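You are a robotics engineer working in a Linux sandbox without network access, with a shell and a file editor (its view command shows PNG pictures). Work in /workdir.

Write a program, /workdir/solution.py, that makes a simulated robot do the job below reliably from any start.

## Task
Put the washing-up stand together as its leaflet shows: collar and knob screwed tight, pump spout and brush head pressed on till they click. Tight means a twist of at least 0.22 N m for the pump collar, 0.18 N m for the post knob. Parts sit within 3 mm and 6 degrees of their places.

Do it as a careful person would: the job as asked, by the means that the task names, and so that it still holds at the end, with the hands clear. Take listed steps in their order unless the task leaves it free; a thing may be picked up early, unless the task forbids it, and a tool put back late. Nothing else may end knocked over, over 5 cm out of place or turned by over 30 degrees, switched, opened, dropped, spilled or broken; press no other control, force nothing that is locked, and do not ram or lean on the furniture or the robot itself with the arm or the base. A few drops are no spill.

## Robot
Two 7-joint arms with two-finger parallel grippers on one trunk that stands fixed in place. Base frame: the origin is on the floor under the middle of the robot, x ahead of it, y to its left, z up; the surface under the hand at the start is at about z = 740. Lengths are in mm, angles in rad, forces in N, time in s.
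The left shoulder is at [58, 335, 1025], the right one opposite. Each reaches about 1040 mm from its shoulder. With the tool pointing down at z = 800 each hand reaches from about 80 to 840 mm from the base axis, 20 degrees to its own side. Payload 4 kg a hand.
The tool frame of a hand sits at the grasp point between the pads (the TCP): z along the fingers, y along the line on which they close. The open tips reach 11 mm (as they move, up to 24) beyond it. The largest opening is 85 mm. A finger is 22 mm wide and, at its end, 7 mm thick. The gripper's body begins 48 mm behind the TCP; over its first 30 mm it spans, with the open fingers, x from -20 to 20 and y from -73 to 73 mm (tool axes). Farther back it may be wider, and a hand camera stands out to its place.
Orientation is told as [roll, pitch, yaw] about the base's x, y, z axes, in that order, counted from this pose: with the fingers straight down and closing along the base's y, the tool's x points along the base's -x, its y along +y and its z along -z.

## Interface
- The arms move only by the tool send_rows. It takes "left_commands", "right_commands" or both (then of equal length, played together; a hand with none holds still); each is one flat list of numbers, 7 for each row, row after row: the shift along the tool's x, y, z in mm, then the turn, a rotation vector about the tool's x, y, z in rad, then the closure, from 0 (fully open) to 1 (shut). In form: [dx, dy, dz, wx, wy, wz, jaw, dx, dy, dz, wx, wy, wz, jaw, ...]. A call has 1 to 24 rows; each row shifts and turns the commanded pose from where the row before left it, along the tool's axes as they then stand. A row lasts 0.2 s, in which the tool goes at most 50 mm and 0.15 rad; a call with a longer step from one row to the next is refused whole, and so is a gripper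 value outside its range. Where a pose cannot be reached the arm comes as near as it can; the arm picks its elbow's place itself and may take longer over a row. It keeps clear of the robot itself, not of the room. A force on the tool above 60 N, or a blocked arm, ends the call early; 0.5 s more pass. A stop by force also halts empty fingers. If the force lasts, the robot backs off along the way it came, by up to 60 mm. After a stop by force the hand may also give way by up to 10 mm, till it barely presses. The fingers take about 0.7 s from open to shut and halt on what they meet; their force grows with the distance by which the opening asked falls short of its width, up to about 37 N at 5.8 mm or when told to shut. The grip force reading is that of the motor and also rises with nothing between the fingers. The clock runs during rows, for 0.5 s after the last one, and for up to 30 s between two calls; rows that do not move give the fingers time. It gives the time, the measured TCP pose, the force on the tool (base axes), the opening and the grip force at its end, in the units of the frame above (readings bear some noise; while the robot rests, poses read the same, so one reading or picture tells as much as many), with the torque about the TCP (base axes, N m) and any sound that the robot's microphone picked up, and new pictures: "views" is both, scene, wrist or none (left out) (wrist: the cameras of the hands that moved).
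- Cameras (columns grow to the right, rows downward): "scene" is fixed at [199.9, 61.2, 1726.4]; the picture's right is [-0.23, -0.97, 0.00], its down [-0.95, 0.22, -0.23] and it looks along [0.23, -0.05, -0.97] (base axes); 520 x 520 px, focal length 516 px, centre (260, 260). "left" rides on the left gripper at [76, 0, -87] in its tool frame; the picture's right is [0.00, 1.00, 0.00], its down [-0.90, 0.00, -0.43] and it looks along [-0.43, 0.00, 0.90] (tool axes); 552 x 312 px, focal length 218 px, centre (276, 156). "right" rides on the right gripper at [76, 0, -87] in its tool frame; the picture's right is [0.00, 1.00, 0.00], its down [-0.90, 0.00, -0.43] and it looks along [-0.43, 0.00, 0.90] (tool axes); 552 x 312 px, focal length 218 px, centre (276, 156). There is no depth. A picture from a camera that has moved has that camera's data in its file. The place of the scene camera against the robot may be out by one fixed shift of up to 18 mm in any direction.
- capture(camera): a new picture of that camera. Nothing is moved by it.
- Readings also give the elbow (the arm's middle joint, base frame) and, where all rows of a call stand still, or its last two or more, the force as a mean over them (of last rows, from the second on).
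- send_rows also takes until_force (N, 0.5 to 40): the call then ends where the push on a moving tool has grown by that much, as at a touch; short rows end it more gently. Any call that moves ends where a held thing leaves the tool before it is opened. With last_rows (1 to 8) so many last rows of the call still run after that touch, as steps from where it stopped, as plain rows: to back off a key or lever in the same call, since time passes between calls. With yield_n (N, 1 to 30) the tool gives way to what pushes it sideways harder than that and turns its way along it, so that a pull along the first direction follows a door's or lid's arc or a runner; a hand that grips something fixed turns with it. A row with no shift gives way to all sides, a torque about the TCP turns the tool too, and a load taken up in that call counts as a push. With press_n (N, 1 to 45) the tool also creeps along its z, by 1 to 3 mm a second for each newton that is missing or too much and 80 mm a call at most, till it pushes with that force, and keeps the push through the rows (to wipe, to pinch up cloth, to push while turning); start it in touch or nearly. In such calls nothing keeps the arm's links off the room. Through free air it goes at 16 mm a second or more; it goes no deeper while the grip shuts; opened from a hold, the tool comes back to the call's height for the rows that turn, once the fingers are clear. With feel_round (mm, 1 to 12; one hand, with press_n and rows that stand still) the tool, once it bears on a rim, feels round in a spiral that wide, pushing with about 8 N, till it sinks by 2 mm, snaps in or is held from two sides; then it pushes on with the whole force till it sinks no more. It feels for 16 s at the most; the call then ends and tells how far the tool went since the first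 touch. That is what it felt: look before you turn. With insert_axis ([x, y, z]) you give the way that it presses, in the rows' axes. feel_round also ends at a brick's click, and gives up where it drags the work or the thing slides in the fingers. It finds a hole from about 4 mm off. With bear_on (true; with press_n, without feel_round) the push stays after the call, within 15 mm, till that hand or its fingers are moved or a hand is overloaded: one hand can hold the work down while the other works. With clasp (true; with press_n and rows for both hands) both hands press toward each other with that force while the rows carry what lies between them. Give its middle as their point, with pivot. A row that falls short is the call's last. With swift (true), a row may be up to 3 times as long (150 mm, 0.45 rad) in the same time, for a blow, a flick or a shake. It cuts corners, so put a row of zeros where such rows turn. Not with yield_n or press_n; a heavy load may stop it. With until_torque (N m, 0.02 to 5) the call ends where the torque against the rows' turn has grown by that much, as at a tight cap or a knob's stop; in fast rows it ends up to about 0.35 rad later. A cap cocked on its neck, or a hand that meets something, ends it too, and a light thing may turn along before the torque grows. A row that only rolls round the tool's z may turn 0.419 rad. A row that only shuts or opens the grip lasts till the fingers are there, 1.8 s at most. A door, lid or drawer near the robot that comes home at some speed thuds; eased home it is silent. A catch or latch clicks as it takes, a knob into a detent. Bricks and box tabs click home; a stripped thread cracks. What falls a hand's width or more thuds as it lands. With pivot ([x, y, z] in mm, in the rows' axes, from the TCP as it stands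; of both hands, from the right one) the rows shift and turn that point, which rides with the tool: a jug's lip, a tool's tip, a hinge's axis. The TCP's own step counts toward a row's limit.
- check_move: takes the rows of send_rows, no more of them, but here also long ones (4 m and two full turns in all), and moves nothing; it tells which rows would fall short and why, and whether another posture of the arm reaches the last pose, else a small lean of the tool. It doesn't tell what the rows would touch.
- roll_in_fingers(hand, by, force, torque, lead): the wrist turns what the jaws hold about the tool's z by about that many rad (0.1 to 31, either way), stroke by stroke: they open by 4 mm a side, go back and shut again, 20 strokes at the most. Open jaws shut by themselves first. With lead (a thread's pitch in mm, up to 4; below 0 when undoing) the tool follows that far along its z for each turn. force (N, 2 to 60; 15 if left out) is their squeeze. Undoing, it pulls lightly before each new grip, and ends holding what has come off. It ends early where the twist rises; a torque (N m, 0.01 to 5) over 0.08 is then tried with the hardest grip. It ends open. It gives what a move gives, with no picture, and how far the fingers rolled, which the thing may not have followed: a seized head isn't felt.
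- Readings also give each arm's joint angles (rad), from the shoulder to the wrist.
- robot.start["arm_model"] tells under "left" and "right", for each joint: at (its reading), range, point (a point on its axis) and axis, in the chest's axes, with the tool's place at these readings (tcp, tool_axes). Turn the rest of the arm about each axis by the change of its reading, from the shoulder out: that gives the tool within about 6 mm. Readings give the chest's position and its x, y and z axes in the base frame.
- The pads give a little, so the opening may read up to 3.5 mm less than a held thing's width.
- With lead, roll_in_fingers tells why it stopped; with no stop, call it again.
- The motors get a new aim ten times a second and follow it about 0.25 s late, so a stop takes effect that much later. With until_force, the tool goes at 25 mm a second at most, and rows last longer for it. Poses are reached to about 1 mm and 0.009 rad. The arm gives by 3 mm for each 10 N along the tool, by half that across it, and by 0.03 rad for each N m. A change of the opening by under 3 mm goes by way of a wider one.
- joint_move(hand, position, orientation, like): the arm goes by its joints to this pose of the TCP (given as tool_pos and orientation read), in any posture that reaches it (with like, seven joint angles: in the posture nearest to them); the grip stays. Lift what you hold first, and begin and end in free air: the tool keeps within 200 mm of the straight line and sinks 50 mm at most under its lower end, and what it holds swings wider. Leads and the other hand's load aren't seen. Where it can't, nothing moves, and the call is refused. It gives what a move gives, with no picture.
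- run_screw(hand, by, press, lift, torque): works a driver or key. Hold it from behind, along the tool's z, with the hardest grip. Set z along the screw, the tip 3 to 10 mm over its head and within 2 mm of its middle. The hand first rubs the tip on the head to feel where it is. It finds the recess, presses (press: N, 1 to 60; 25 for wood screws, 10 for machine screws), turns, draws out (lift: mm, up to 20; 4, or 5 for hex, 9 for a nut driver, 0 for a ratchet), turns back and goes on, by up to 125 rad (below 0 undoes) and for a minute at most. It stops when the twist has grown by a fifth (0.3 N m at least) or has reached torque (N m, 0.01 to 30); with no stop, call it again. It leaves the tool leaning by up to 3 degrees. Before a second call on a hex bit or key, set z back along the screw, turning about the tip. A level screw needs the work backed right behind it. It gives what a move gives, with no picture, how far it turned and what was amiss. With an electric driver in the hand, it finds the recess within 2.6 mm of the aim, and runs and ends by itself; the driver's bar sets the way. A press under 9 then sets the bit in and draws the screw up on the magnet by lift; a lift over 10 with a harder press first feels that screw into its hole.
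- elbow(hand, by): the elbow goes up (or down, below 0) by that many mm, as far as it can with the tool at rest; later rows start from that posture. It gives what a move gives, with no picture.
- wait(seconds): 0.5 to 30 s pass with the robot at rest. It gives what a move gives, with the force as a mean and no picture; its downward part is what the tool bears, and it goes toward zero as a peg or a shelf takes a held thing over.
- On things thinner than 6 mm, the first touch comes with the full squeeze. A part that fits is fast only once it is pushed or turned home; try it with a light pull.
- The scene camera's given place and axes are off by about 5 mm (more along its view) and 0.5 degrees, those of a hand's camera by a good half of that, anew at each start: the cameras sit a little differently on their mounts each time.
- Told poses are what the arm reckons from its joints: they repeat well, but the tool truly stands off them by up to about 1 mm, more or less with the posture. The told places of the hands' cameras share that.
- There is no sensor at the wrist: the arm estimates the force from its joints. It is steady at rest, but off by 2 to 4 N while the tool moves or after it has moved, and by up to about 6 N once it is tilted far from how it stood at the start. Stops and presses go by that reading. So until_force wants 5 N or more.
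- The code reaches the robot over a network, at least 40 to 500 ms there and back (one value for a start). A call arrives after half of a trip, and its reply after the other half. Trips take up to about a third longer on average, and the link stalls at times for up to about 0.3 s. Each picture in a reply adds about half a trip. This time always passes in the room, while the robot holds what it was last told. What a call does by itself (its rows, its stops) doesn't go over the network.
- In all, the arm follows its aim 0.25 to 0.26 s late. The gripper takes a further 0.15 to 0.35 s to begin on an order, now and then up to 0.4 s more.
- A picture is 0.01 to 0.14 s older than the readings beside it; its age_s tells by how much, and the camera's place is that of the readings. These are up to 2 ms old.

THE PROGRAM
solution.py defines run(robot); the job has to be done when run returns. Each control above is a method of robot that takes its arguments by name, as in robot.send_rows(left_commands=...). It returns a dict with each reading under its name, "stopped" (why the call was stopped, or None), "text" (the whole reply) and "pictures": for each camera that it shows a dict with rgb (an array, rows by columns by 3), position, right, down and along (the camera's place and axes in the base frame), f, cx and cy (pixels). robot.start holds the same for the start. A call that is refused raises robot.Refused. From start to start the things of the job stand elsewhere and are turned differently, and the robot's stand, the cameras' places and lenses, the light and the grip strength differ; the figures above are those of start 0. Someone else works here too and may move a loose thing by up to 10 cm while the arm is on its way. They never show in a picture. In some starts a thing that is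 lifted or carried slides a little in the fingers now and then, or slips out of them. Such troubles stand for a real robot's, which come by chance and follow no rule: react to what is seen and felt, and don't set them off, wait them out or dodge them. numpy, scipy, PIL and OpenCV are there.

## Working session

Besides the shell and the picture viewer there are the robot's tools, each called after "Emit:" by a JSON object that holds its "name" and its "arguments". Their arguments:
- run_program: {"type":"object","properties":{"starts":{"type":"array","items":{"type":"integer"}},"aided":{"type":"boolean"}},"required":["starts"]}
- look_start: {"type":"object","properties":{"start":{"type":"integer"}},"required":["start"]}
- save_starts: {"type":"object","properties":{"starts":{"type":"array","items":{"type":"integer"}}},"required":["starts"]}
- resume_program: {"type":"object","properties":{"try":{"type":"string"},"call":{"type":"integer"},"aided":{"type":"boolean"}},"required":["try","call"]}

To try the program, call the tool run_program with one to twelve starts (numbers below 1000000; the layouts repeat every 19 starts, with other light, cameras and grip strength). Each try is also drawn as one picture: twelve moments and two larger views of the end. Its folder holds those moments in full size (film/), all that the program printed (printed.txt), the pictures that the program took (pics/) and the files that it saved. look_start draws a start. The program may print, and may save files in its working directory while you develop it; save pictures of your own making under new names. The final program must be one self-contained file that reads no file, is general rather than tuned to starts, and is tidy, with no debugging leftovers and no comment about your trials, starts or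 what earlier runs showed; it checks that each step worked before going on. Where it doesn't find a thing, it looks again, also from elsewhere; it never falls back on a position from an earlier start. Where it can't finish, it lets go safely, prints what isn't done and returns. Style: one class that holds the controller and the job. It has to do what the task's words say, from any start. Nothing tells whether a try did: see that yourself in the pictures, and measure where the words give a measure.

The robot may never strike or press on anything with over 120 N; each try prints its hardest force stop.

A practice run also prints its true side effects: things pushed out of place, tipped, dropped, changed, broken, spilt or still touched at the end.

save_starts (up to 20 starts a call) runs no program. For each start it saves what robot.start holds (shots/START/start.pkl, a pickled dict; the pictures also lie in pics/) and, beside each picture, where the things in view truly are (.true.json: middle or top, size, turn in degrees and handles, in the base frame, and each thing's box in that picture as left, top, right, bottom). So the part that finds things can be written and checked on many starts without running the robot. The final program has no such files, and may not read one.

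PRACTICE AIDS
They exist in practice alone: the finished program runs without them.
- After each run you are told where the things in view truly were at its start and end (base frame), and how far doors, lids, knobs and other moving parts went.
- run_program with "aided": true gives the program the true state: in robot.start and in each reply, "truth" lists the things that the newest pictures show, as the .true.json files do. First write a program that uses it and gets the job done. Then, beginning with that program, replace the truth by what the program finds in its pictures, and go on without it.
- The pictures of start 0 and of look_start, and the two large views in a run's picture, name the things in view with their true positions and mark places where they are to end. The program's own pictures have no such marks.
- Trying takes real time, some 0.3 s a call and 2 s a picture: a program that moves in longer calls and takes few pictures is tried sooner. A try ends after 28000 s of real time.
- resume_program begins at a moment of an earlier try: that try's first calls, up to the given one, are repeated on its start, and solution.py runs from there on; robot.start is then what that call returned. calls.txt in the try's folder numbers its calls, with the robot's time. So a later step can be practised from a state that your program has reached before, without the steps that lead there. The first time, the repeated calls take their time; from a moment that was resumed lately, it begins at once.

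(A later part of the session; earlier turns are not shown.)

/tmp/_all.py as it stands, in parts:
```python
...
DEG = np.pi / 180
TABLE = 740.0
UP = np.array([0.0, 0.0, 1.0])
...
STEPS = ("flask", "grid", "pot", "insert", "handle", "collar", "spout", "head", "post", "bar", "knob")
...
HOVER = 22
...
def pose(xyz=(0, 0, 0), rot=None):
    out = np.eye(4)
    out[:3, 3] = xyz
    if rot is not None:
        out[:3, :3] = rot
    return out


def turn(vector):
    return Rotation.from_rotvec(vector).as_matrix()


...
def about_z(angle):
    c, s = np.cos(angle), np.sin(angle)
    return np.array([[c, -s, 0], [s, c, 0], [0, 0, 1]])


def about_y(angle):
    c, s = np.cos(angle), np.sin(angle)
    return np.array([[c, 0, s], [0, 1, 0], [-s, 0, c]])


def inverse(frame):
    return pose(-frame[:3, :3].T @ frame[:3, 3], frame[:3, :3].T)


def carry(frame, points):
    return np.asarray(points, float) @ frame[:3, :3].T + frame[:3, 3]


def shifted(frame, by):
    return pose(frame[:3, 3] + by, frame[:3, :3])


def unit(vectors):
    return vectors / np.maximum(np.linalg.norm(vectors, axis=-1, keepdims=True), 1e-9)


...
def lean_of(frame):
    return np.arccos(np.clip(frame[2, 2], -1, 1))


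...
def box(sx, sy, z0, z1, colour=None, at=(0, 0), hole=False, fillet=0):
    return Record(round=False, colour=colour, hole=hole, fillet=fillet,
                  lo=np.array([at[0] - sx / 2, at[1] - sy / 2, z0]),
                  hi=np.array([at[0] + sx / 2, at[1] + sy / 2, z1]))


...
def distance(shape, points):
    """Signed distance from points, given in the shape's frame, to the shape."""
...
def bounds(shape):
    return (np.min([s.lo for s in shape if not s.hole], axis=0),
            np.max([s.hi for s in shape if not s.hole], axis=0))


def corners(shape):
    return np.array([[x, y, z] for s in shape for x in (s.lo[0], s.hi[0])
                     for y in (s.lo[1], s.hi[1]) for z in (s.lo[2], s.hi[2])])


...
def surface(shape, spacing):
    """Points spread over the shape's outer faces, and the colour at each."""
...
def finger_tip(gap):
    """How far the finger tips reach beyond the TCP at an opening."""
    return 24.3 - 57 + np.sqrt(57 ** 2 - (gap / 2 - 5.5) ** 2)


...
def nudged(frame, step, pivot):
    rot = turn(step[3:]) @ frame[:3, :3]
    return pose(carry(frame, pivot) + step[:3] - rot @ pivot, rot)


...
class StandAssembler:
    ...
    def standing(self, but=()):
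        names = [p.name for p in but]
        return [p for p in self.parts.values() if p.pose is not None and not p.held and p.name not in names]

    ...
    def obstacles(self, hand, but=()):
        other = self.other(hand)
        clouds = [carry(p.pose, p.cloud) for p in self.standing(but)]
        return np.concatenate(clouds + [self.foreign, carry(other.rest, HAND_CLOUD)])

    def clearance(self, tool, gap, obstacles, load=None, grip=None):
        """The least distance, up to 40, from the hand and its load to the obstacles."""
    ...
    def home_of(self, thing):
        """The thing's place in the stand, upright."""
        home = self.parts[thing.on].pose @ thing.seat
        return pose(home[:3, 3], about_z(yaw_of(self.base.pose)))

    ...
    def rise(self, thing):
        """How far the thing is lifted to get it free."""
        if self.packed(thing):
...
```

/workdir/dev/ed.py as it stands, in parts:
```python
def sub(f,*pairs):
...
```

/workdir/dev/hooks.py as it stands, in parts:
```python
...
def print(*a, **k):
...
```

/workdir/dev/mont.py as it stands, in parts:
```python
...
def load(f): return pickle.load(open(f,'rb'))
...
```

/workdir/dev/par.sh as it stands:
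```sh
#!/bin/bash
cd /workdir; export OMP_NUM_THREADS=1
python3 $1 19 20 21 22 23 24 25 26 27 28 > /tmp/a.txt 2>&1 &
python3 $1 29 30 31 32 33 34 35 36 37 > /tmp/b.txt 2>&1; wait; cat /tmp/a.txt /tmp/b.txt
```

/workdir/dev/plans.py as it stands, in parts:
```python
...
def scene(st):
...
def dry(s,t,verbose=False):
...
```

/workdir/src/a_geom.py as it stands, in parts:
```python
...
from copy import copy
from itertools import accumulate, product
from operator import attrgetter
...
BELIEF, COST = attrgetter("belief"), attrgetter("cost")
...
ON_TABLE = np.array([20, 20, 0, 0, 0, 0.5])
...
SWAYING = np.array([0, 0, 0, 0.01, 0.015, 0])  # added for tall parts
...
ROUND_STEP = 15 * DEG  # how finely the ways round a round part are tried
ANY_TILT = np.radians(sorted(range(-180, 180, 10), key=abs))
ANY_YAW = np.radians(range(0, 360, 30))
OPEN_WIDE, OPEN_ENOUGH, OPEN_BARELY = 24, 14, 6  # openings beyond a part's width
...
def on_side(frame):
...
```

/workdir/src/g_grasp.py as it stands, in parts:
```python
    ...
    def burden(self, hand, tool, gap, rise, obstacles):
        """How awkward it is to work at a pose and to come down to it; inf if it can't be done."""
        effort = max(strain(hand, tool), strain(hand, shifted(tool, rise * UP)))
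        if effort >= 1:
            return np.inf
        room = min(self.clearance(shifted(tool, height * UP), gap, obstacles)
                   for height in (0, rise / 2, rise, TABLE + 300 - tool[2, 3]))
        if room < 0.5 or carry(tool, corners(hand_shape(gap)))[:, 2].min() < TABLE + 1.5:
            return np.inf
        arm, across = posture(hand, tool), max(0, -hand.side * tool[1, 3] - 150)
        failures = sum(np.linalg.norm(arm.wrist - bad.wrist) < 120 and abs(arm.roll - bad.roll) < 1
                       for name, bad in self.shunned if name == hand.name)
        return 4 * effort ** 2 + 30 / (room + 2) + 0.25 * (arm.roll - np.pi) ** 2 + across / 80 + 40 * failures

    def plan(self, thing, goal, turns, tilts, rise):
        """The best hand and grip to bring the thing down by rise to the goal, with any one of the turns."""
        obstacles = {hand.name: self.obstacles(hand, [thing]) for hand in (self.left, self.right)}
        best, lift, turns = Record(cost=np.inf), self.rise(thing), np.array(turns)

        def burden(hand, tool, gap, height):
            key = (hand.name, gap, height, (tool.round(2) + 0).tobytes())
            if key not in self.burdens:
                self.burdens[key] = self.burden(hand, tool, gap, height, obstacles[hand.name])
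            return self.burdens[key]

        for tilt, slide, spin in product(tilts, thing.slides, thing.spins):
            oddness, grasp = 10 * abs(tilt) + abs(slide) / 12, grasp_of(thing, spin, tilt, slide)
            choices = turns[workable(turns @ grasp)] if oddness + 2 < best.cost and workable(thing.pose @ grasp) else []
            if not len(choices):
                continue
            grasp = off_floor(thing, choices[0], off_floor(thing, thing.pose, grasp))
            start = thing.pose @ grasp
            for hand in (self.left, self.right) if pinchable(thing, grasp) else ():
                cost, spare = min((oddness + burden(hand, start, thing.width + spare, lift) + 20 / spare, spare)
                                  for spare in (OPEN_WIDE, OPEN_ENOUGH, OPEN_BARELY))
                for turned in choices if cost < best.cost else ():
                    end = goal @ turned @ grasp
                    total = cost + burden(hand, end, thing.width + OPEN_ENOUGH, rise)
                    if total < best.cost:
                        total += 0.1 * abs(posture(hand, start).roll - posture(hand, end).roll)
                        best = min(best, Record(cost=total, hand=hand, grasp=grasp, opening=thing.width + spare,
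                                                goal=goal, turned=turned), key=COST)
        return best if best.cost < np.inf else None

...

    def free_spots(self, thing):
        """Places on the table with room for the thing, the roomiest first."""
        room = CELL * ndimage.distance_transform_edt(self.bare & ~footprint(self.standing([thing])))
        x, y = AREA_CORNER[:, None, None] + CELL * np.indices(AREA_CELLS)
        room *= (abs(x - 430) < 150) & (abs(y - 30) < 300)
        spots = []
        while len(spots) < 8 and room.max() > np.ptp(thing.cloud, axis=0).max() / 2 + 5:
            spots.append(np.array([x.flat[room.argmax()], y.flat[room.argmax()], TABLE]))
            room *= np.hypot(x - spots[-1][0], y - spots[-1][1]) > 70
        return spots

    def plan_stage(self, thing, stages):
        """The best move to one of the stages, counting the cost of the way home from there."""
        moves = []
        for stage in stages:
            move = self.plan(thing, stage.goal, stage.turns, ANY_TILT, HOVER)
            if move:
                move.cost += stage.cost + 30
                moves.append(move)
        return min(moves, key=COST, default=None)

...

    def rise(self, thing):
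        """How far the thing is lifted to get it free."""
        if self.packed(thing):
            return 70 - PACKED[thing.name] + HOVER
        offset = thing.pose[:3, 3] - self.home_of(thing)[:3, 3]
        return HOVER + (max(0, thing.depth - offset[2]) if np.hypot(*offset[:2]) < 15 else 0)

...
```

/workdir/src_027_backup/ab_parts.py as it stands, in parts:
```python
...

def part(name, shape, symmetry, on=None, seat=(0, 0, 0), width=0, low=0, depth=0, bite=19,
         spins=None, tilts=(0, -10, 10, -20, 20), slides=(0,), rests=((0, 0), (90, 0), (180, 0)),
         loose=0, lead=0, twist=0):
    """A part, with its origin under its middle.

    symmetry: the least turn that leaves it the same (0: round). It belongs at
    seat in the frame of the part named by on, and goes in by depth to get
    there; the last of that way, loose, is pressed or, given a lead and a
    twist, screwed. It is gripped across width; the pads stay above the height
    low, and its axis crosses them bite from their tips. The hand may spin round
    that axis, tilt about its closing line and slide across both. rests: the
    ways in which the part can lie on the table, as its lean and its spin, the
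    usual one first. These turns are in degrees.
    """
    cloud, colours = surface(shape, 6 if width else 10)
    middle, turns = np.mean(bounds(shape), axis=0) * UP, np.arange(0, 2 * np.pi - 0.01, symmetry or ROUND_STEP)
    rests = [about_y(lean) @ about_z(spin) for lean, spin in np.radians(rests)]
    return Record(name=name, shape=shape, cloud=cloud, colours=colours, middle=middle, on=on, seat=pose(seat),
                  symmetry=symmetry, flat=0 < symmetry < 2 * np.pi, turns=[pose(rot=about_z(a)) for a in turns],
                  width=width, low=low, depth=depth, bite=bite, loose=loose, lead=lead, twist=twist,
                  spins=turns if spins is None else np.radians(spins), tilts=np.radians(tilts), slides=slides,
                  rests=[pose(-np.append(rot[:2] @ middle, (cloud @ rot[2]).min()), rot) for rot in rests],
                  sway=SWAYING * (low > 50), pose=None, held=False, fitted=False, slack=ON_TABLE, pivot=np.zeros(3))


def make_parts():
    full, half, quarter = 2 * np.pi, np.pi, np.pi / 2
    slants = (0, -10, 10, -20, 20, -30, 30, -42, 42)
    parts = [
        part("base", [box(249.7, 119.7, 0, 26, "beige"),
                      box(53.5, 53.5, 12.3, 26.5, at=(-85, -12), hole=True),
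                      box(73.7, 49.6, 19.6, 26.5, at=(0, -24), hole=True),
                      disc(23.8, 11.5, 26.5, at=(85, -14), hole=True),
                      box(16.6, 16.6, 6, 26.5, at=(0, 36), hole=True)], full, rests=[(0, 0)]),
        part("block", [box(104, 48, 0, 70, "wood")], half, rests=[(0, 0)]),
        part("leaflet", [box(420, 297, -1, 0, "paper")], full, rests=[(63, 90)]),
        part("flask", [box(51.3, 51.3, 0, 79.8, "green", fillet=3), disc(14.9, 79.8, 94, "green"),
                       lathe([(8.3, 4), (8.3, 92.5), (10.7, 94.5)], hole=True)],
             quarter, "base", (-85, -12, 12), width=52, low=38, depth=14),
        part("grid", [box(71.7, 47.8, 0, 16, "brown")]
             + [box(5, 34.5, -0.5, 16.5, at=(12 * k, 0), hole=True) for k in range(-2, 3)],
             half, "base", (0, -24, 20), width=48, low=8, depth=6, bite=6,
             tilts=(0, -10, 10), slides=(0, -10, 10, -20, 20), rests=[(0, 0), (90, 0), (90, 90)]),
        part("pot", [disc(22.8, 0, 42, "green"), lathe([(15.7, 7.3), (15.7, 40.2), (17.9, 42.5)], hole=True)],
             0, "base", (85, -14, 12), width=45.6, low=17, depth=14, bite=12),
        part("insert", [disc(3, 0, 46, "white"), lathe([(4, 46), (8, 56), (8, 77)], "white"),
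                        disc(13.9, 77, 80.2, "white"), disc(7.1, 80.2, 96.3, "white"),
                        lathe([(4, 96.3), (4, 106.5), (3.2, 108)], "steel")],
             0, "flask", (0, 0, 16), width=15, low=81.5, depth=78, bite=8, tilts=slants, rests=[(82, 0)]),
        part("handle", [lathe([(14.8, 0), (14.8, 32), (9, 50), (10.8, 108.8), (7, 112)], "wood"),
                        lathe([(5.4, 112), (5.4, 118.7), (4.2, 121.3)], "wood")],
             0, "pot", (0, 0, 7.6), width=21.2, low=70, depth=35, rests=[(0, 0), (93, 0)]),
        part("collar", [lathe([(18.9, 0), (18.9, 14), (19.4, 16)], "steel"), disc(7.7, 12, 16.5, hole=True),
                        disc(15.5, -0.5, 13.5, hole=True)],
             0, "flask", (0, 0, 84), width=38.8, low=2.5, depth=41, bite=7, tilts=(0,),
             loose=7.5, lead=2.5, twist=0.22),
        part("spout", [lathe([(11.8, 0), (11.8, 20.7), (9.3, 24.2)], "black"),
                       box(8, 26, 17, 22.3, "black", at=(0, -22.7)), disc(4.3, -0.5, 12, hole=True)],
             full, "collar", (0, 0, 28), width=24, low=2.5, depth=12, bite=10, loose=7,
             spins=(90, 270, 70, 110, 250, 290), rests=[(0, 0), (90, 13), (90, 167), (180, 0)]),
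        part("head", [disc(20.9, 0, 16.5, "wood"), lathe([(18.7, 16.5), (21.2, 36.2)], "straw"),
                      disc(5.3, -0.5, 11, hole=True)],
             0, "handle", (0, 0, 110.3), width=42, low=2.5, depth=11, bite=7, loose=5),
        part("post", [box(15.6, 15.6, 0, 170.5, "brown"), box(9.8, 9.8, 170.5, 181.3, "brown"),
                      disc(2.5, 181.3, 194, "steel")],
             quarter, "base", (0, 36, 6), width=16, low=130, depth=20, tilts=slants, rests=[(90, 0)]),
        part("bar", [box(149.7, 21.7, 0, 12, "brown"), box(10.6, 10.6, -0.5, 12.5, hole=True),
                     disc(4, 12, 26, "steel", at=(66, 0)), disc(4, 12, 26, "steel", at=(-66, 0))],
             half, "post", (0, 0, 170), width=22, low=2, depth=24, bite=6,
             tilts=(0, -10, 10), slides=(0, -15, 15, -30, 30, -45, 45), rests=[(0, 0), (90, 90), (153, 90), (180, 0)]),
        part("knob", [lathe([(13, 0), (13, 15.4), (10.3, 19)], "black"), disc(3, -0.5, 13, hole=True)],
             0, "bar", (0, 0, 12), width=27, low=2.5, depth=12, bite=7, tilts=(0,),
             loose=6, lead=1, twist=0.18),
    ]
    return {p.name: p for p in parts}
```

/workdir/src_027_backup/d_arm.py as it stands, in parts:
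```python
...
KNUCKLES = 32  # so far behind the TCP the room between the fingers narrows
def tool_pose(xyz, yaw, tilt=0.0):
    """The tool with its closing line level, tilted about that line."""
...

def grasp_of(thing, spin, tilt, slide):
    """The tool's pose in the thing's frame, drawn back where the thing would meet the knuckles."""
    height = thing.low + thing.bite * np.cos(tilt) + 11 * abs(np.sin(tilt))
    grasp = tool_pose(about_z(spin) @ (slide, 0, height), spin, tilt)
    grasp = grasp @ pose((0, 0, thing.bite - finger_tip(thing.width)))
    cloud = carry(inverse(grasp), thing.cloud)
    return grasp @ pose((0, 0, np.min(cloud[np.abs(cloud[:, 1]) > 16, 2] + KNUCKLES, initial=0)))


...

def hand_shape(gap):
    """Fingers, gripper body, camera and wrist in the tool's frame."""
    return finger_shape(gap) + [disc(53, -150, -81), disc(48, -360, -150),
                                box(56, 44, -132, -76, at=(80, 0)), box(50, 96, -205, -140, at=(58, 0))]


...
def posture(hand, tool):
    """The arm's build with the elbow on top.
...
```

```bash
cd /workdir && cat > dev/drops.py <<'E'
# crude rigid-body drops of each part along its carry -> dev/drops_<st>.pkl (dev only)
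_n=__name__; __name__='x'; exec(open('/workdir/dev/plans.py').read()); __name__=_n
class Field:
    def __init__(f,things):
        f.lo=np.array([100.,-560,734]); f.h=2.; n=(400,570,112); f.d=np.empty(n,np.float32); f.d[:]=(f.lo[2]+f.h*np.arange(n[2])-TABLE)
        for t in things:
            c=carry(t.pose,corners(t.shape)); a=np.clip(((c.min(0)-8-f.lo)/f.h).astype(int),0,n); b=np.clip(((c.max(0)+10-f.lo)/f.h).astype(int),0,n)
            sh=t.shape if t.name!='leaflet' else [box(420,297,-20,0)]
            g=np.moveaxis(np.mgrid[a[0]:b[0],a[1]:b[1],a[2]:b[2]],0,-1)*f.h+f.lo; s=tuple(slice(*k) for k in zip(a,b))
            if g.size: f.d[s]=np.minimum(f.d[s],distance(sh,carry(inverse(t.pose),g)))
    def at(f,p): return ndimage.map_coordinates(f.d,((p-f.lo)/f.h).T,order=1,mode='nearest')
E3=np.eye(3)
def drop(t,F,X,v,w):
    lo,hi=bounds(t.shape); q=np.random.default_rng(0).uniform(lo,hi,(20000,3)); q=q[distance(t.shape,q)<0]; c=q.mean(0); q-=c
    I=np.mean(np.sum(q*q,1))*E3-q.T@q/len(q); Ii=np.linalg.inv(I); P=surface(t.shape,3.5)[0]-c
    x,R=carry(X,c),X[:3,:3]; dt=.002; calm=0
    for k in range(1500):
        v=v-9810*dt*UP; r=P@R.T; d=F.at(x+r); h=np.where(d<.05)[0]
        if len(h):
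            if len(h)>8: h=np.unique(np.r_[h[d[h].argmin()],h[(P[h]@DIRS).argmax(0)]])
            n=unit(np.stack([F.at(x+r[h]+e*.7)-F.at(x+r[h]-e*.7) for e in E3],1)); W=R@Ii@R.T; J=np.zeros((len(h),3))
            S=[np.array([[0,-a[2],a[1]],[a[2],0,-a[0]],[-a[1],a[0],0]]) for a in r[h]]; K=[E3-s@W@s for s in S]; want=np.minimum(np.maximum(-d[h]-.1,0)*40,120)
            for _ in range(3):
                for i,(s,Kk,nn) in enumerate(zip(S,K,n)):
                    u=v-s@w; un=u@nn; jn=max(0,J[i]@nn+(want[i]-un)/(nn@Kk@nn)); jt=J[i]-(J[i]@nn)*nn-(u-un*nn)/(np.trace(Kk)*.5); m=np.sqrt(jt@jt)
                    j=jn*nn+jt*min(1,.6*jn/(m+1e-9)); dj=j-J[i]; J[i]=j; v=v+dj; w=w+W@(s@dj)
            w=w*.992
        x=x+v*dt; R=turn(w*dt)@R; calm=calm+1 if np.linalg.norm(v)<12 and np.linalg.norm(w)<.4 else 0
        if calm>60: break
    return pose(x-R@c,R)
DIRS=np.array([[i,j*1.1,k*.9] for i in(-1,1) for j in(-1,1) for k in(-1,1)]).T
if __name__=='__main__':
  for st in map(int,sys.argv[1:]):
    s=scene(st); rng=np.random.default_rng(st); out=[]; t0=time.time()
    for n in STEPS:
        t=s.parts[n]; F=Field(s.standing([t])); a=shifted(t.pose,s.rise(t)*UP); b=shifted(s.home_of(t),(t.depth+HOVER)*UP)
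        for _ in range(3):
            u=rng.uniform(-.1,1.05); u=np.clip(u,0,1); p=a[:3,3]+u*(b-a)[:3,3]+rng.normal(0,4,3); p[2]=max(a[2,3],b[2,3]); X=pose(p,about_z(rng.uniform(0,7))@(a[:3,:3] if u<.5 else E3))
            while F.at(carry(X,t.cloud)).min()<20 and X[2,3]<1000: X=shifted(X,10*UP)
            Y=drop(t,F,X,unit((b-a)[:3,3]*[1,1,0])*rng.uniform(60,140),rng.normal(0,1.2,3)); out.append((n,Y))
        t.pose=s.home_of(t); t.fitted=True
    pickle.dump(out,open(f'/workdir/dev/drops_{st}.pkl','wb'))
    print(st,round(time.time()-t0),*[f"{n[:3]}{lean_of(Y)/DEG:.0f}"+(f"@{z:.0f}" if (z:=carry(Y,s.parts[n].cloud)[:,2].min()-TABLE)>2 else '') for n,Y in out],flush=True)
E
timeout 550 python3 dev/drops.py 19
```

```text
19 9 fla0 fla3@25 fla90 gri0@26 gri32 gri0 pot90 pot90 pot41@12 ins101 ins82 ins82 han0 han86 han93 col180 col0 col0 spo0 spo18@119 spo90 hea90 hea90 hea29 pos90@26 pos90@26 pos90@26 bar17 bar90 bar177@20 kno0 kno0 kno0
```

```bash
cd /workdir && timeout 560 dev/par.sh dev/drops.py; cat > dev/cover.py <<'E'
# how many of the simulated drops have a plan
_n=__name__; __name__='x'; exec(open('/workdir/dev/plans.py').read()); __name__=_n
def cases(st):
    s=scene(st); D=load(f'/workdir/dev/drops_{st}.pkl')
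    for n in STEPS:
        t=s.parts[n]
        for k,(m,Y) in enumerate(D):
            if m==n:
                if n=='grid' and Y[2,2]<-.5: Y=Y@pose((0,0,16),about_y(np.pi))
                t.pose=Y; yield s,t,k
        t.pose=s.home_of(t); t.fitted=True
if __name__=='__main__':
  only=os.environ.get('ONLY','').split()
  for st in map(int,sys.argv[1:]):
    for s,t,k in cases(st):
        if only and t.name not in only and f'{st}:{k}' not in only: continue
        t0=time.time(); Y=t.pose; o=dry(s,t,True)
        print(f'{st}:{k}',t.name,f"l{lean_of(Y)/DEG:.0f}@{carry(Y,t.cloud)[:,2].min()-TABLE:.0f}",carry(Y,t.middle)[:2].round(),*o,f'{time.time()-t0:.0f}s',flush=True)
E
sed -n 12,22p dev/plans.py
```

```text
19 10 fla0 fla3@25 fla90 gri0@26 gri32 gri0 pot90 pot90 pot41@12 ins101 ins82 ins82 han0 han86 han93 col180 col0 col0 spo0 spo18@119 spo90 hea90 hea90 hea29 pos90@26 pos90@26 pos90@26 bar17 bar90 bar177@20 kno0 kno0 kno0
20 9 fla0 fla90 fla0 gri21 gri0@26 gri0@26 pot90 pot0@26 pot90 ins82 ins76@28 ins110 han0 han93 han0 col180 col180@26 col0 spo180 spo90 spo90 hea180 hea90@26 hea0 pos0@26 pos90 pos33@26 bar0 bar0 bar37@153 kno0 kno0 kno0
21 8 fla0@26 fla88 fla0@12 gri32@8 gri0 gri0 pot0 pot0 pot0 ins82@26 ins0@29 ins82 han96@50 han0@26 han0@26 col35@107 col0 col0 spo0 spo0 spo90 hea180@26 hea0@26 hea90 pos90@26 pos101 pos90@36 bar29 bar0@36 bar0@26 kno0 kno0 kno180
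22 8 fla90 fla0@26 fla90 gri180 gri0 gri0@26 pot0@26 pot0 pot0 ins82 ins96 ins82 han0 han93 han93 col0 col0 col180 spo90 spo180 spo0 hea90 hea0 hea0 pos4@70 pos75 pos123 bar22 bar0 bar11@22 kno90@26 kno0@188 kno89@35
23 10 fla90 fla0 fla90 gri0 gri90 gri0 pot0 pot0 pot90 ins89@26 ins102 ins82 han0 han127 han0 col180@26 col180@26 col180 spo180 spo26@118 spo90 hea90 hea90 hea90 pos90 pos90@70 pos0@70 bar91@26 bar0 bar87@24 kno0 kno0@26 kno0
24 9 fla0 fla90 fla0 gri19 gri0 gri0@26 pot0 pot61@12 pot0@26 ins89@26 ins82 ins82 han0 han93 han93 col44@101 col154@26 col33@107 spo90 spo0 spo90 hea0 hea90 hea0 pos92@33 pos112@26 pos90@26 bar90@26 bar10@26 bar0 kno0 kno90 kno180
25 8 fla0 fla0 fla0 gri0 gri13 gri51@20 pot0@26 pot90 pot24@11 ins82 ins82 ins82 han112 han93 han93 col180 col180 col0 spo0 spo90 spo180 hea90 hea0 hea90 pos90 pos81@23 pos99 bar29 bar0 bar0 kno90 kno90 kno25@188
26 8 fla0@26 fla0 fla90 gri0 gri0 gri0 pot0@26 pot38@12 pot90 ins74@26 ins103 ins82 han93 han93 han93 col35@107 col41 col0 spo90 spo1@26 spo0 hea0 hea90 hea90 pos100 pos90 pos90 bar0 bar0@26 bar10@19 kno128 kno0 kno180
27 8 fla0@26 fla120 fla90 gri0@26 gri0 gri44@19 pot0 pot0 pot90 ins82 ins82 ins82 han93 han0 han111@26 col180 col180 col34@107 spo0 spo0 spo0 hea90 hea90 hea0 pos76 pos99 pos90 bar0 bar144 bar0 kno0 kno91@35 kno0
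28 7 fla23@15 fla90@26 fla90 gri0 gri0@26 gri6@20 pot35@12 pot65@11 pot0 ins0@29 ins89@26 ins82 han93 han93 han93 col35@106 col0 col0 spo90 spo90 spo180 hea0 hea90 hea90 pos101 pos98@19 pos16 bar17@164 bar90 bar90 kno0 kno0@36 kno90@26
29 9 fla0 fla0 fla0 gri0@26 gri0 gri0 pot41@12 pot0 pot0 ins82 ins82 ins82 han0 han85 han93 col180 col0 col13@102 spo90 spo90 spo90 hea0 hea180 hea90 pos75 pos90 pos113 bar12 bar0 bar10@25 kno90 kno180 kno0
30 8 fla0 fla90 fla90 gri0@26 gri0 gri0 pot0 pot38@12 pot3@25 ins82@26 ins82 ins82 han106 han93 han107 col0 col45@102 col0 spo67 spo90 spo90 hea90 hea0 hea180 pos81 pos0@70 pos90 bar123 bar0@36 bar0@36 kno90 kno180 kno90
31 8 fla99@16 fla0 fla0 gri0 gri7@20 gri0 pot0@26 pot90 pot90 ins82 ins82 ins82 han0 han102 han93 col19@100 col0 col0@26 spo90 spo0@26 spo90 hea46 hea0 hea90 pos90 pos90 pos90 bar15 bar0 bar54@26 kno0 kno90 kno90
32 7 fla0 fla0 fla0 gri0 gri0@26 gri14 pot90 pot0 pot0 ins106 ins82 ins82@26 han93 han63@29 han28 col43@101 col89 col36@106 spo90 spo0 spo111@19 hea0 hea0 hea0 pos59@26 pos90 pos113 bar0@36 bar0 bar0 kno0 kno0@26 kno1
33 8 fla0@26 fla0@26 fla0@26 gri14 gri0@26 gri41 pot0 pot35@12 pot0 ins82 ins82 ins82 han0@26 han0 han93 col135 col180 col0 spo90 spo90 spo90@26 hea0 hea90 hea90@26 pos90 pos67 pos90 bar0 bar0 bar20 kno0 kno0 kno0
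34 8 fla0 fla90@26 fla0 gri0 gri180 gri0 pot90 pot24 pot0@26 ins111 ins82 ins82 han93 han0 han93 col0 col0@26 col0 spo0@26 spo1@26 spo90@34 hea0 hea0 hea0 pos101 pos90 pos90 bar90 bar15 bar18 kno0 kno0 kno0
35 7 fla0 fla132 fla0 gri0 gri35 gri180 pot0 pot0 pot0 ins115 ins82 ins89@26 han93 han93 han93 col180 col0 col0 spo0 spo90 spo0 hea90 hea0 hea180 pos90 pos71 pos90 bar177@20 bar27 bar0 kno0@188 kno0 kno90
36 8 fla0 fla0 fla0 gri22 gri0@26 gri25 pot0 pot41@12 pot90 ins82 ins81@25 ins110 han0 han0 han52@16 col19@100 col180 col0 spo90 spo0 spo90 hea0 hea0 hea89 pos79 pos90 pos90 bar0 bar0 bar0 kno90@35 kno90 kno90@26
37 7 fla0@26 fla0 fla0 gri0 gri161 gri0@26 pot90 pot0@26 pot90 ins73 ins119 ins101 han67 han58 han93 col0 col0 col88 spo90 spo90 spo90 hea0 hea0 hea90 pos80@26 pos90@26 pos90 bar82@26 bar0 bar90 kno128 kno180 kno180@26
        s.burdens.clear(); d=s.plan_home(t); p=d or s.plan_detour(t)
        if not p: out.append('NONE'); break
        h=p.hand; g=inverse(p.grasp); a=t.pose@p.grasp; b=shifted(p.goal@p.turned@p.grasp,((t.depth if d else 0)+HOVER)*UP); hov=a@clear_of(t,g)
        r1=s.route(h,h.rest,posture(h,h.rest).roll,hov,p.opening); a2=shifted(a,s.rise(t)*UP); r2=s.route(h,a2,posture(h,a2).roll,b,t.width,t,g)
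        tilt=round(180-lean_of(p.grasp)/DEG); w=''
        if d and t.twist:
            h.load=t; t.held=True; s.tool=lambda hh: b; w=np.ptp(s.wrist_room(h,(p.goal@p.grasp)[:3,3],t.width+OPEN_WIDE)); w='' if w>2.39 else f' span{w:.1f}'; h.load=None; t.held=False
        if p.cost>9 or tilt or not d or not r1 or not r2 or w or verbose: out.append(f"{'' if d else 'detour'+str(p.goal[:2,3])}{h.name[0]}{p.cost:.0f}/{tilt}/{p.opening-t.width:.0f}/{np.hypot(*carry(p.grasp,(0,0,finger_tip(t.width)-t.bite))[:2]):.0f}{'' if r1 else ' NOROUTE1'}{'' if r2 else ' NOROUTE2'}{w}")
        t.pose=p.goal@p.turned
        if d: break
    return out
```

```bash
cd /workdir
cp -r src src_028_backup; timeout 570 dev/par.sh dev/cover.py > /tmp/cover0.txt; wc -l /tmp/a.txt /tmp/b.txt; cat /tmp/a.txt /tmp/b.txt | awk '{n[$2]++; if(/NONE/)f[$2]++; if(/NOROUTE/)r[$2]++} END{for(k in n) print k,n[k],f[k]+0,r[k]+0}'
```

```text
  118 /tmp/a.txt
  115 /tmp/b.txt
  233 total
insert 24 15 0
grid 24 4 0
flask 24 0 0
pot 24 1 0
spout 19 16 0
knob 18 2 0
post 18 6 0
head 18 1 0
handle 24 9 0
bar 18 8 1
collar 22 0 0
```

```bash
cd /workdir && pkill -f cover.py; cat /tmp/a.txt /tmp/b.txt | grep -E "insert|NONE|NOROUTE" | sort -k2,2 -s | cut -c1-140
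```

```text
19:27 bar l17@-0 [598.  24.] NONE 2s
19:28 bar l90@-0 [419. -48.] NONE 4s
19:29 bar l177@20 [499.  21.] NONE 6s
20:29 bar l37@153 [439.  72.] NONE 5s
21:28 bar l0@36 [476.  72.] NONE 5s
21:29 bar l0@26 [500.  62.] NONE 6s
29:29 bar l10@25 [459.  27.] detour[570. 329.]l51/20/14/45 NOROUTE2 l4/0/24/0 5s
30:27 bar l123@0 [686.  25.] NONE 7s
31:27 bar l15@-0 [426.   1.] NONE 1s
19:4 grid l32@-0 [428. 112.] NONE 3s
21:3 grid l32@8 [414. 130.] NONE 3s
21:5 grid l0@-0 [387. 159.] NONE 5s
22:4 grid l0@0 [461. 216.] NONE 5s
19:13 handle l86@0 [436.  -4.] NONE 9s
20:13 handle l93@0 [335. -19.] NONE 10s
22:13 handle l93@0 [ 480. -148.] NONE 13s
29:14 handle l93@0 [ 401. -199.] NONE 10s
30:12 handle l106@1 [592. -87.] NONE 12s
30:14 handle l107@1 [594. -86.] NONE 13s
31:14 handle l93@0 [452. -38.] NONE 14s
32:12 handle l93@0 [504. -73.] NONE 13s
32:14 handle l28@0 [514. -84.] NONE 3s
30:21 head l90@0 [568. -90.] NONE 15s
19:9 insert l101@0 [625. -27.] NONE 4s
19:10 insert l82@-0 [352.  45.] detour[ 387. -268.]r65/70/24/0 r15/42/24/0 2s
19:11 insert l82@0 [ 498. -117.] NONE 5s
20:9 insert l82@0 [637.  12.] NONE 5s
20:10 insert l76@28 [502.  48.] l17/30/24/0 0s
20:11 insert l110@-0 [476. -97.] NONE 5s
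21:9 insert l82@26 [517.  74.] detour[ 360. -199.]r64/70/24/0 r15/42/24/0 3s
21:10 insert l0@29 [468. 162.] l9/0/24/0 1s
21:11 insert l82@0 [339.  72.] NONE 5s
22:9 insert l82@0 [569. -91.] l19/42/24/0 0s
22:10 insert l96@-0 [650. -24.] NONE 6s
22:11 insert l82@0 [654. -67.] NONE 5s
29:9 insert l82@-0 [ 418. -135.] NONE 5s
29:10 insert l82@0 [ 481. -159.] NONE 5s
29:11 insert l82@-0 [347. 195.] NONE 5s
30:9 insert l82@26 [629.  25.] detour[552. 329.]l68/60/6/0 l16/42/24/0 2s
30:10 insert l82@-0 [668. -58.] detour[ 468. -268.]r66/90/24/0 r15/42/24/0 3s
30:11 insert l82@-0 [721. -58.] NONE 5s
31:9 insert l82@-0 [690.  26.] NONE 5s
31:10 insert l82@-0 [643.  -8.] detour[375. 116.]r64/90/24/0 l16/42/24/0 3s
31:11 insert l82@-0 [444. 257.] detour[471. 329.]l64/90/24/0 l15/42/24/0 2s
32:9 insert l106@-0 [484.  62.] NONE 6s
32:10 insert l82@-0 [430. 152.] NONE 9s
32:11 insert l82@26 [598. 178.] NONE 9s
19:30 knob l0@-0 [592.  12.] NONE 7s
30:30 knob l90@0 [525. 170.] NONE 17s
19:24 post l90@26 [554.  99.] NONE 1s
19:25 post l90@26 [551. -29.] NONE 1s
21:24 post l90@26 [526.  17.] NONE 2s
29:24 post l75@0 [420. -72.] NONE 1s
29:25 post l90@-0 [537. 151.] NONE 1s
29:26 post l113@0 [ 350. -262.] NONE 1s
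32:6 pot l90@0 [484. -92.] NONE 27s
19:18 spout l0@0 [467. 191.] NONE 3s
19:20 spout l90@0 [410. 222.] NONE 4s
20:18 spout l180@0 [384.  83.] NONE 4s
20:19 spout l90@0 [421. 349.] NONE 4s
20:20 spout l90@-0 [451. 335.] NONE 4s
21:19 spout l0@0 [398. 131.] NONE 3s
21:20 spout l90@0 [349. 152.] NONE 4s
22:18 spout l90@0 [536. 275.] NONE 6s
29:18 spout l90@0 [420. 247.] NONE 3s
29:19 spout l90@-0 [453. 234.] NONE 3s
29:20 spout l90@0 [436. 224.] NONE 3s
30:18 spout l67@-0 [503. 162.] NONE 4s
30:19 spout l90@-0 [421. 202.] NONE 4s
30:20 spout l90@0 [433. 220.] NONE 4s
31:18 spout l90@-0 [458. 180.] NONE 5s
31:20 spout l90@0 [381. 201.] NONE 5s
```

```bash
cd /workdir && cat > /tmp/e1.py <<'E'
import sys; sys.path.insert(0,'/workdir/dev')
from ed import sub
sub('src/ab_parts.py',
(('def part(name','def make_parts'),'''def pinch(width, centres, spins=()):
    """Ways to hold a part at any of the centres: from the side at the spins or, with none, by top and bottom."""
    axes = [about_z(spin * DEG) for spin in spins] or [turn((side * np.pi / 2, 0, 0)) for side in (-1, 1)]
    return [Record(width=width, frame=pose(centre, rot)) for centre, rot in product(centres, axes)]


def resting(thing, lean, spin):
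    """The thing's pose with its middle over the origin and its lowest point level with it."""
    rot = about_y(lean * DEG) @ about_z(spin * DEG)
    return pose(-np.append(rot[:2] @ thing.middle, (thing.cloud @ rot[2]).min()), rot)


def part(name, shape, symmetry, on=None, seat=(0, 0, 0), width=0, low=0, depth=0, bite=19,
         spins=None, tilts=(0, -10, 10, -20, 20), slides=(0,), pinches=(), rests=((0, 0), (90, 0), (180, 0)),
         loose=0, lead=0, twist=0):
    """A part, with its origin under its middle.

    symmetry: the least turn that leaves it the same (0: round). It belongs at
    seat in the frame of the part named by on, and goes in by depth to get
    there; the last of that way, loose, is pressed or, given a lead and a
    twist, screwed. It is gripped across width; the pads stay above the height
    low, and its axis crosses them bite from their tips. The hand may spin round
    that axis, tilt about its closing line and slide across both. pinches: other
    holds, good enough to pick it up after a fall. rests: the ways in which the
    part can lie on the table, as its lean and its spin, the usual one first.
    These turns are in degrees.
    """
    cloud, colours = surface(shape, 6 if on else 10)
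    turns = np.arange(0, 2 * np.pi - 0.01, symmetry or ROUND_STEP)
    thing = Record(name=name, shape=shape, cloud=cloud, colours=colours, middle=np.mean(bounds(shape), axis=0) * UP,
                   symmetry=symmetry, flat=0 < symmetry < 2 * np.pi, turns=[pose(rot=about_z(a)) for a in turns],
                   on=on, seat=pose(seat), depth=depth, loose=loose, lead=lead, twist=twist,
                   width=width, low=low, bite=bite, spins=turns if spins is None else np.radians(spins),
                   slides=slides, pinches=pinches, sway=SWAYING * (low > 50),
                   pose=None, held=False, fitted=False, slack=ON_TABLE, pivot=np.zeros(3))
    thing.rests = [resting(thing, *rest) for rest in rests]
    thing.grasps = usual_grasps(thing, np.radians(tilts)) if on else []
    return thing


'''),
('''    slants = (0, -10, 10, -20, 20, -30, 30, -42, 42)
''','''    slants = (0, -10, 10, -20, 20, -30, 30, -42, 42)
    all_round, crosswise, lengthwise = range(0, 360, 15), (0, 180), (90, 270)
'''),
('''             tilts=(0, -10, 10), slides=(0, -10, 10, -20, 20), rests=[(0, 0), (90, 0), (90, 90)]),''',
'''             tilts=(0, -10, 10), slides=(0, -10, 10, -20, 20), rests=[(0, 0), (90, 0), (90, 90)],
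             pinches=pinch(48, product((0, -30, 30), [0], (8, 16)), crosswise)
             + pinch(72, product([0], (0, -20, 20), (8, 16)), lengthwise)
             + pinch(16, product((0, -30, 30), (0, -18, 18), [8]))),'''),
('''width=45.6, low=17, depth=14, bite=12),''','''width=45.6, low=17, depth=14, bite=12,
             pinches=pinch(45.6, [(0, 0, 7), (0, 0, 35)], all_round) + pinch(42, [(0, 0, 21)])),'''),
('''bite=8, tilts=slants, rests=[(82, 0)]),''','''bite=8, tilts=slants, rests=[(82, 0)],
             pinches=pinch(15, [(0, 0, 63), (0, 0, 94)], all_round) + pinch(6, [(0, 0, 12), (0, 0, 33)], all_round)),'''),
('''depth=35, rests=[(0, 0), (93, 0)]),''','''depth=35, rests=[(0, 0), (93, 0)],
             pinches=pinch(20, [(0, 0, 62), (0, 0, 95)], all_round) + pinch(29.6, [(0, 0, 16)], all_round)),'''),
('''             loose=7.5, lead=2.5, twist=0.22),''','''             loose=7.5, lead=2.5, twist=0.22, pinches=pinch(16, [(0, 0, 8)])),'''),
('''rests=[(0, 0), (90, 13), (90, 167), (180, 0)]),''','''rests=[(0, 0), (90, 13), (90, 167), (180, 0)],
             pinches=pinch(47.3, product([0], [-12], (12, 15, 18, 21, 24)), (0, -13, 13, 180, 167, 193))
             + pinch(24.2, [(0, 0, 12.1)])),'''),
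('''depth=11, bite=7, loose=5),''','''depth=11, bite=7, loose=5,
             pinches=pinch(42, [(0, 0, 32)], all_round) + pinch(36.2, [(0, 0, 18.1)])),'''),
('''tilts=slants, rests=[(90, 0)]),''','''tilts=slants, rests=[(90, 0)],
             pinches=pinch(16, product([0], [0], range(15, 170, 24)), crosswise + lengthwise)),'''),
('''rests=[(0, 0), (90, 90), (153, 90), (180, 0)]),''','''rests=[(0, 0), (90, 90), (153, 90), (180, 0)],
             pinches=pinch(22, product(range(-72, 73, 24), [0], (3, 9)), crosswise)
             + pinch(12, product(range(-48, 49, 24), [0], [6]))),'''),
('''             loose=6, lead=1, twist=0.18),''','''             loose=6, lead=1, twist=0.18, pinches=pinch(19, [(0, 0, 9.5)])),'''),
)
sub('src/d_arm.py',
(('def grasp_of','def hand_shape'),'''def grasp_at(thing, tool, width, bite, oddness):
    """A grasp of the point at which the tool stands in the thing's frame, with the knuckles clear of the thing."""
    tool = tool @ pose((0, 0, bite - finger_tip(width)))
    cloud = carry(inverse(tool), thing.cloud)
    back = np.min(cloud[np.abs(cloud[:, 1]) > 16, 2] + KNUCKLES, initial=0)
    return Record(pose=tool @ pose((0, 0, back)), width=width, bite=bite, cost=oddness)


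def usual_grasps(thing, tilts):
    grasps = []
    for tilt, slide, spin in product(tilts, thing.slides, thing.spins):
        height = thing.low + thing.bite * np.cos(tilt) + 11 * abs(np.sin(tilt))
        grasps.append(grasp_at(thing, tool_pose(about_z(spin) @ (slide, 0, height), spin, tilt),
                               thing.width, thing.bite, abs(slide) / 12))
    return grasps


def every_grasp(thing):
    return usual_grasps(thing, ANY_TILT) + [
        grasp_at(thing, hold.frame @ tool_pose((0, 0, 0), 0, tilt), hold.width, 5,
                 6 + np.linalg.norm(hold.frame[:3, 3] - thing.middle) / 8)
        for hold, tilt in product(thing.pinches, ANY_TILT)]


def off_floor(thing, place, grasp):
    """The grasp, raised till the finger tips are clear of what the thing lies on at that place."""
    up, grasp = place[2, :3], copy(grasp)
    x, y, z = up @ grasp.pose[:3, :3]
    lowest = up @ grasp.pose[:3, 3] + finger_tip(grasp.width) * z - 11.5 * abs(x) - (grasp.width / 2 + 12) * abs(y)
    lack = max(0, (thing.cloud @ up).min() + 2.2 - lowest)
    grasp.pose = grasp.pose @ pose(lack / (x * x + z * z) * np.array([x, 0, z]))
    return grasp


def pinchable(thing, grasp):
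    """Whether the pads get a fair hold of the thing's width, and the hand meets no other piece of it."""
    cloud = carry(inverse(grasp.pose), thing.cloud)
    held = cloud[(np.abs(cloud[:, 0]) < 11) & (cloud[:, 2] < finger_tip(grasp.width) - 4.5), 1]
    return len(held) and np.ptp(held) > grasp.width - 2.6 and distance(hand_shape(grasp.width + 3), cloud).min() > 0


def slant(tool):
    """How far from straight down the tool points, as a cost; inf if too far. A lean counts more than a tilt."""
    lean, down = np.abs(tool[..., 2, 1]), -tool[..., 2, 2]
    return np.where((lean < 0.6) & (down > 0.6), 10 * np.arccos(np.clip(down, -1, 1)) + 15 * lean, np.inf)


def squared_up(thing, tool, grasp):
    """The thing's pose in the tool's frame once the pads have closed on it, and the point that they hold."""
    grip, side = inverse(tool) @ thing.pose, grasp.pose[:3, 1]
    if not thing.flat and abs(side[2]) < 0.5:
        side = unit(grip[1, :3] * [1, 1, 0])
    pivot = carry(grasp.pose, (0, 0, finger_tip(grasp.width) - grasp.bite))
    step = np.r_[0, -carry(grip, pivot)[1], 0, np.cross(grip[:3, :3] @ side, (0, 1, 0))]
    return nudged(grip, step, pivot), pivot


def clear_of(thing, grip):
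    """The step back along the tool that takes the fingers clear of a thing at grip."""
    cloud = carry(grip, thing.cloud)
    return pose((0, 0, np.min(cloud[np.abs(cloud[:, 0]) < 60, 2], initial=20) - finger_tip(thing.width) - HOVER))


'''),
('def hand_shape(gap):','@cache\ndef hand_shape(gap):'),
)
sub('src/a_geom.py',('from itertools import','from functools import cache\nfrom itertools import'))
sub('src/g_grasp.py',
(('        if effort >= 1:','        arm, across'),'''        if effort >= 1 or carry(tool, corners(hand_shape(gap)))[:, 2].min() < TABLE + 1.5:
            return np.inf
        room = np.inf
        for height in (0, rise / 2, rise, TABLE + 300 - tool[2, 3]):
            room = min(room, self.clearance(shifted(tool, height * UP), gap, obstacles))
            if room < 0.5:
                return np.inf
'''),
(('    def plan(self','    def free_spots'),'''    def known_burden(self, thing, hand, tool, gap, rise):
        """The burden of handling the thing at that pose, worked out only once."""
        key = (hand.name, gap, rise, (tool.round(2) + 0).tobytes())
        if hand.name not in self.known:
            self.known[hand.name] = self.obstacles(hand, [thing])
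        if key not in self.known:
            self.known[key] = self.burden(hand, tool, gap, rise, self.known[hand.name])
        return self.known[key]

    def picks(self, thing, grasp):
        """The hands that can take the thing with the grasp, each with its best opening."""
        for hand in (self.left, self.right) if pinchable(thing, grasp) else ():
            options = []
            for spare in (OPEN_BARELY, OPEN_ENOUGH, OPEN_WIDE):
                cost = self.known_burden(thing, hand, thing.pose @ grasp.pose, grasp.width + spare, self.rise(thing))
                if cost == np.inf:
                    break
                options.append(Record(hand=hand, grasp=grasp, opening=grasp.width + spare, cost=cost + 20 / spare))
            if options:
                yield min(options, key=COST)

    def plan(self, thing, goal, turns, grasps, rise):
        """The best hand and grasp to bring the thing down by rise to the goal, with any one of the turns."""
        best, turns = Record(cost=np.inf), np.array(turns)
        tools = np.array([grasp.pose for grasp in grasps])
        slants = slant(turns[None] @ tools[:, None])
        oddness = slant(thing.pose @ tools) / 2 + slants.min(1) / 2 + list(map(COST, grasps))
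        for k in np.argsort(oddness):
            if oddness[k] + 2 >= best.cost:
                break
            choices = turns[slants[k] < slants[k].min() + 0.1]
            grasp = off_floor(thing, choices[0], off_floor(thing, thing.pose, grasps[k]))
            for pick, turned in product(self.picks(thing, grasp), choices):
                hand, end, cost = pick.hand, goal @ turned @ grasp.pose, oddness[k] + pick.cost
                if cost < best.cost:
                    cost += self.known_burden(thing, hand, end, grasp.width + OPEN_ENOUGH, rise)
                if cost < best.cost:
                    cost += 0.1 * abs(posture(hand, thing.pose @ grasp.pose).roll - posture(hand, end).roll)
                    best = min(best, Record(**vars(pick) | dict(cost=cost, goal=goal, turned=turned)), key=COST)
        return best if best.cost < np.inf else None

    def plan_home(self, thing):
        return self.plan(thing, self.home_of(thing), thing.turns, thing.grasps, thing.depth + HOVER)

'''),
(('    def plan_stage','    def rise'),'''    def plan_stage(self, thing, stages, grasps):
        """The best move to one of the stages, counting the cost of the way home from there."""
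        moves = []
        for stage in sorted(stages, key=COST):
            if moves and stage.cost + 36 > min(map(COST, moves)):
                break
            move = self.plan(thing, stage.goal, stage.turns, grasps, HOVER)
            if move:
                move.cost += stage.cost + 30
                moves.append(move)
        return min(moves, key=COST, default=None)

    def plan_detour(self, thing):
        """The first of the moves that turn the thing, or stand it up, at a free spot till it can be brought home."""
        trial, moves, grasps = copy(thing), [], every_grasp(thing)
        usable = [grasp for grasp in grasps if slant(thing.pose @ grasp.pose) < np.inf
                  and any(self.picks(thing, off_floor(thing, thing.pose, grasp)))]
        rests = [rest for rest in thing.rests if lean_of(rest) < max(lean_of(thing.pose), lean_of(thing.rests[0])) + 1]
        for spot in self.free_spots(thing) if usable else ():
            stages = []
            for rest in rests:
                ways = [pose(rot=about_z(yaw)) @ rest for yaw in ANY_YAW]
                nearer = [stage for stage in stages if lean_of(stage.turns[0]) < lean_of(rest) - 1]
                for turns in [way @ thing.turns for way in ways] if on_side(rest) or thing.symmetry else [ways]:
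                    trial.pose = pose(spot) @ turns[0]
                    onward = self.plan_home(trial) or self.plan_stage(trial, nearer, grasps)
                    if onward:
                        stages.append(Record(goal=pose(spot), turns=turns, cost=onward.cost))
            moves += filter(None, [self.plan_stage(thing, stages, usable)])
            if len(moves) == 3:
                break
        return min(moves, key=COST, default=None)

'''),
)
E
python3 /tmp/e1.py; python3 --version; grep -n "burdens\|\.width\|workable\|grasp_of\|plan\.grasp\|\.tilts" src/*.py | grep -v "grasp\.width" | cut -c1-170
```

```text
Python 3.13.15
src/c_find.py:78:    spots = stencil(thing.shape, rest, 125 if thing.width else 30)
src/c_find.py:92:    while len(found) < (6 if thing.width else 8) and score.max() > least:
src/c_find.py:96:        alike = (np.abs(wrap(yaws - yaws[k], period or 1)) < 50 * DEG) | (tried >= (2 if thing.width else 4))
src/c_find.py:98:    spins = ANY_YAW[(ANY_YAW > 0) & (ANY_YAW < period - 0.1)] if thing.width else ()
src/d_arm.py:27:                               thing.width, thing.bite, abs(slide) / 12))
src/d_arm.py:33:        grasp_at(thing, hold.frame @ tool_pose((0, 0, 0), 0, tilt), hold.width, 5,
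src/d_arm.py:74:    return pose((0, 0, np.min(cloud[np.abs(cloud[:, 0]) < 60, 2], initial=20) - finger_tip(thing.width) - HOVER))
src/e_control.py:16:        self.burdens = {}  # what planning has worked out since anything last moved
src/f_job.py:42:                      for things in ([p for p in self.standing() if p.width], self.standing()))
src/f_job.py:93:                fit([trial], views, screens, (7, 4, 2) if thing.width else (9, 5, 3, 2))
src/f_job.py:95:            if found.belief and thing.width:
src/f_job.py:141:            if views and not thing.width and self.search(thing, views, SEEN + (0.15 if helper else 0.05)):
src/f_job.py:143:            if views and thing.width and self.search(thing, views, SEEN - 0.1, tumbled=True) and self.inspect(thing):
src/g_grasp.py:155:        hand, grasp, opening = plan.hand, plan.grasp, plan.opening
src/g_grasp.py:157:        self.set_gap(hand, thing.width + OPEN_WIDE)
src/g_grasp.py:170:            if abs(self.gap(hand) - thing.width) < 4 and self.measure(gripped, [view], GRIPPED + thing.sway):
src/g_grasp.py:199:            options = [Record(place=place, cost=self.burden(hand, tool, thing.width + OPEN_WIDE, HOVER, obstacles))
src/g_grasp.py:200:                       for place, tool in zip(places, places @ inverse(thing.pose)) if workable(tool)]
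src/g_grasp.py:210:        self.set_gap(hand, self.unload(hand).width + OPEN_ENOUGH)
src/h_fit.py:93:        grasp = grasp_of(thing, 0, 0, 0)
src/h_fit.py:95:        end, begin = self.wrist_room(hand, lowest, thing.width + OPEN_WIDE)
src/h_fit.py:142:            self.burdens.clear()
```

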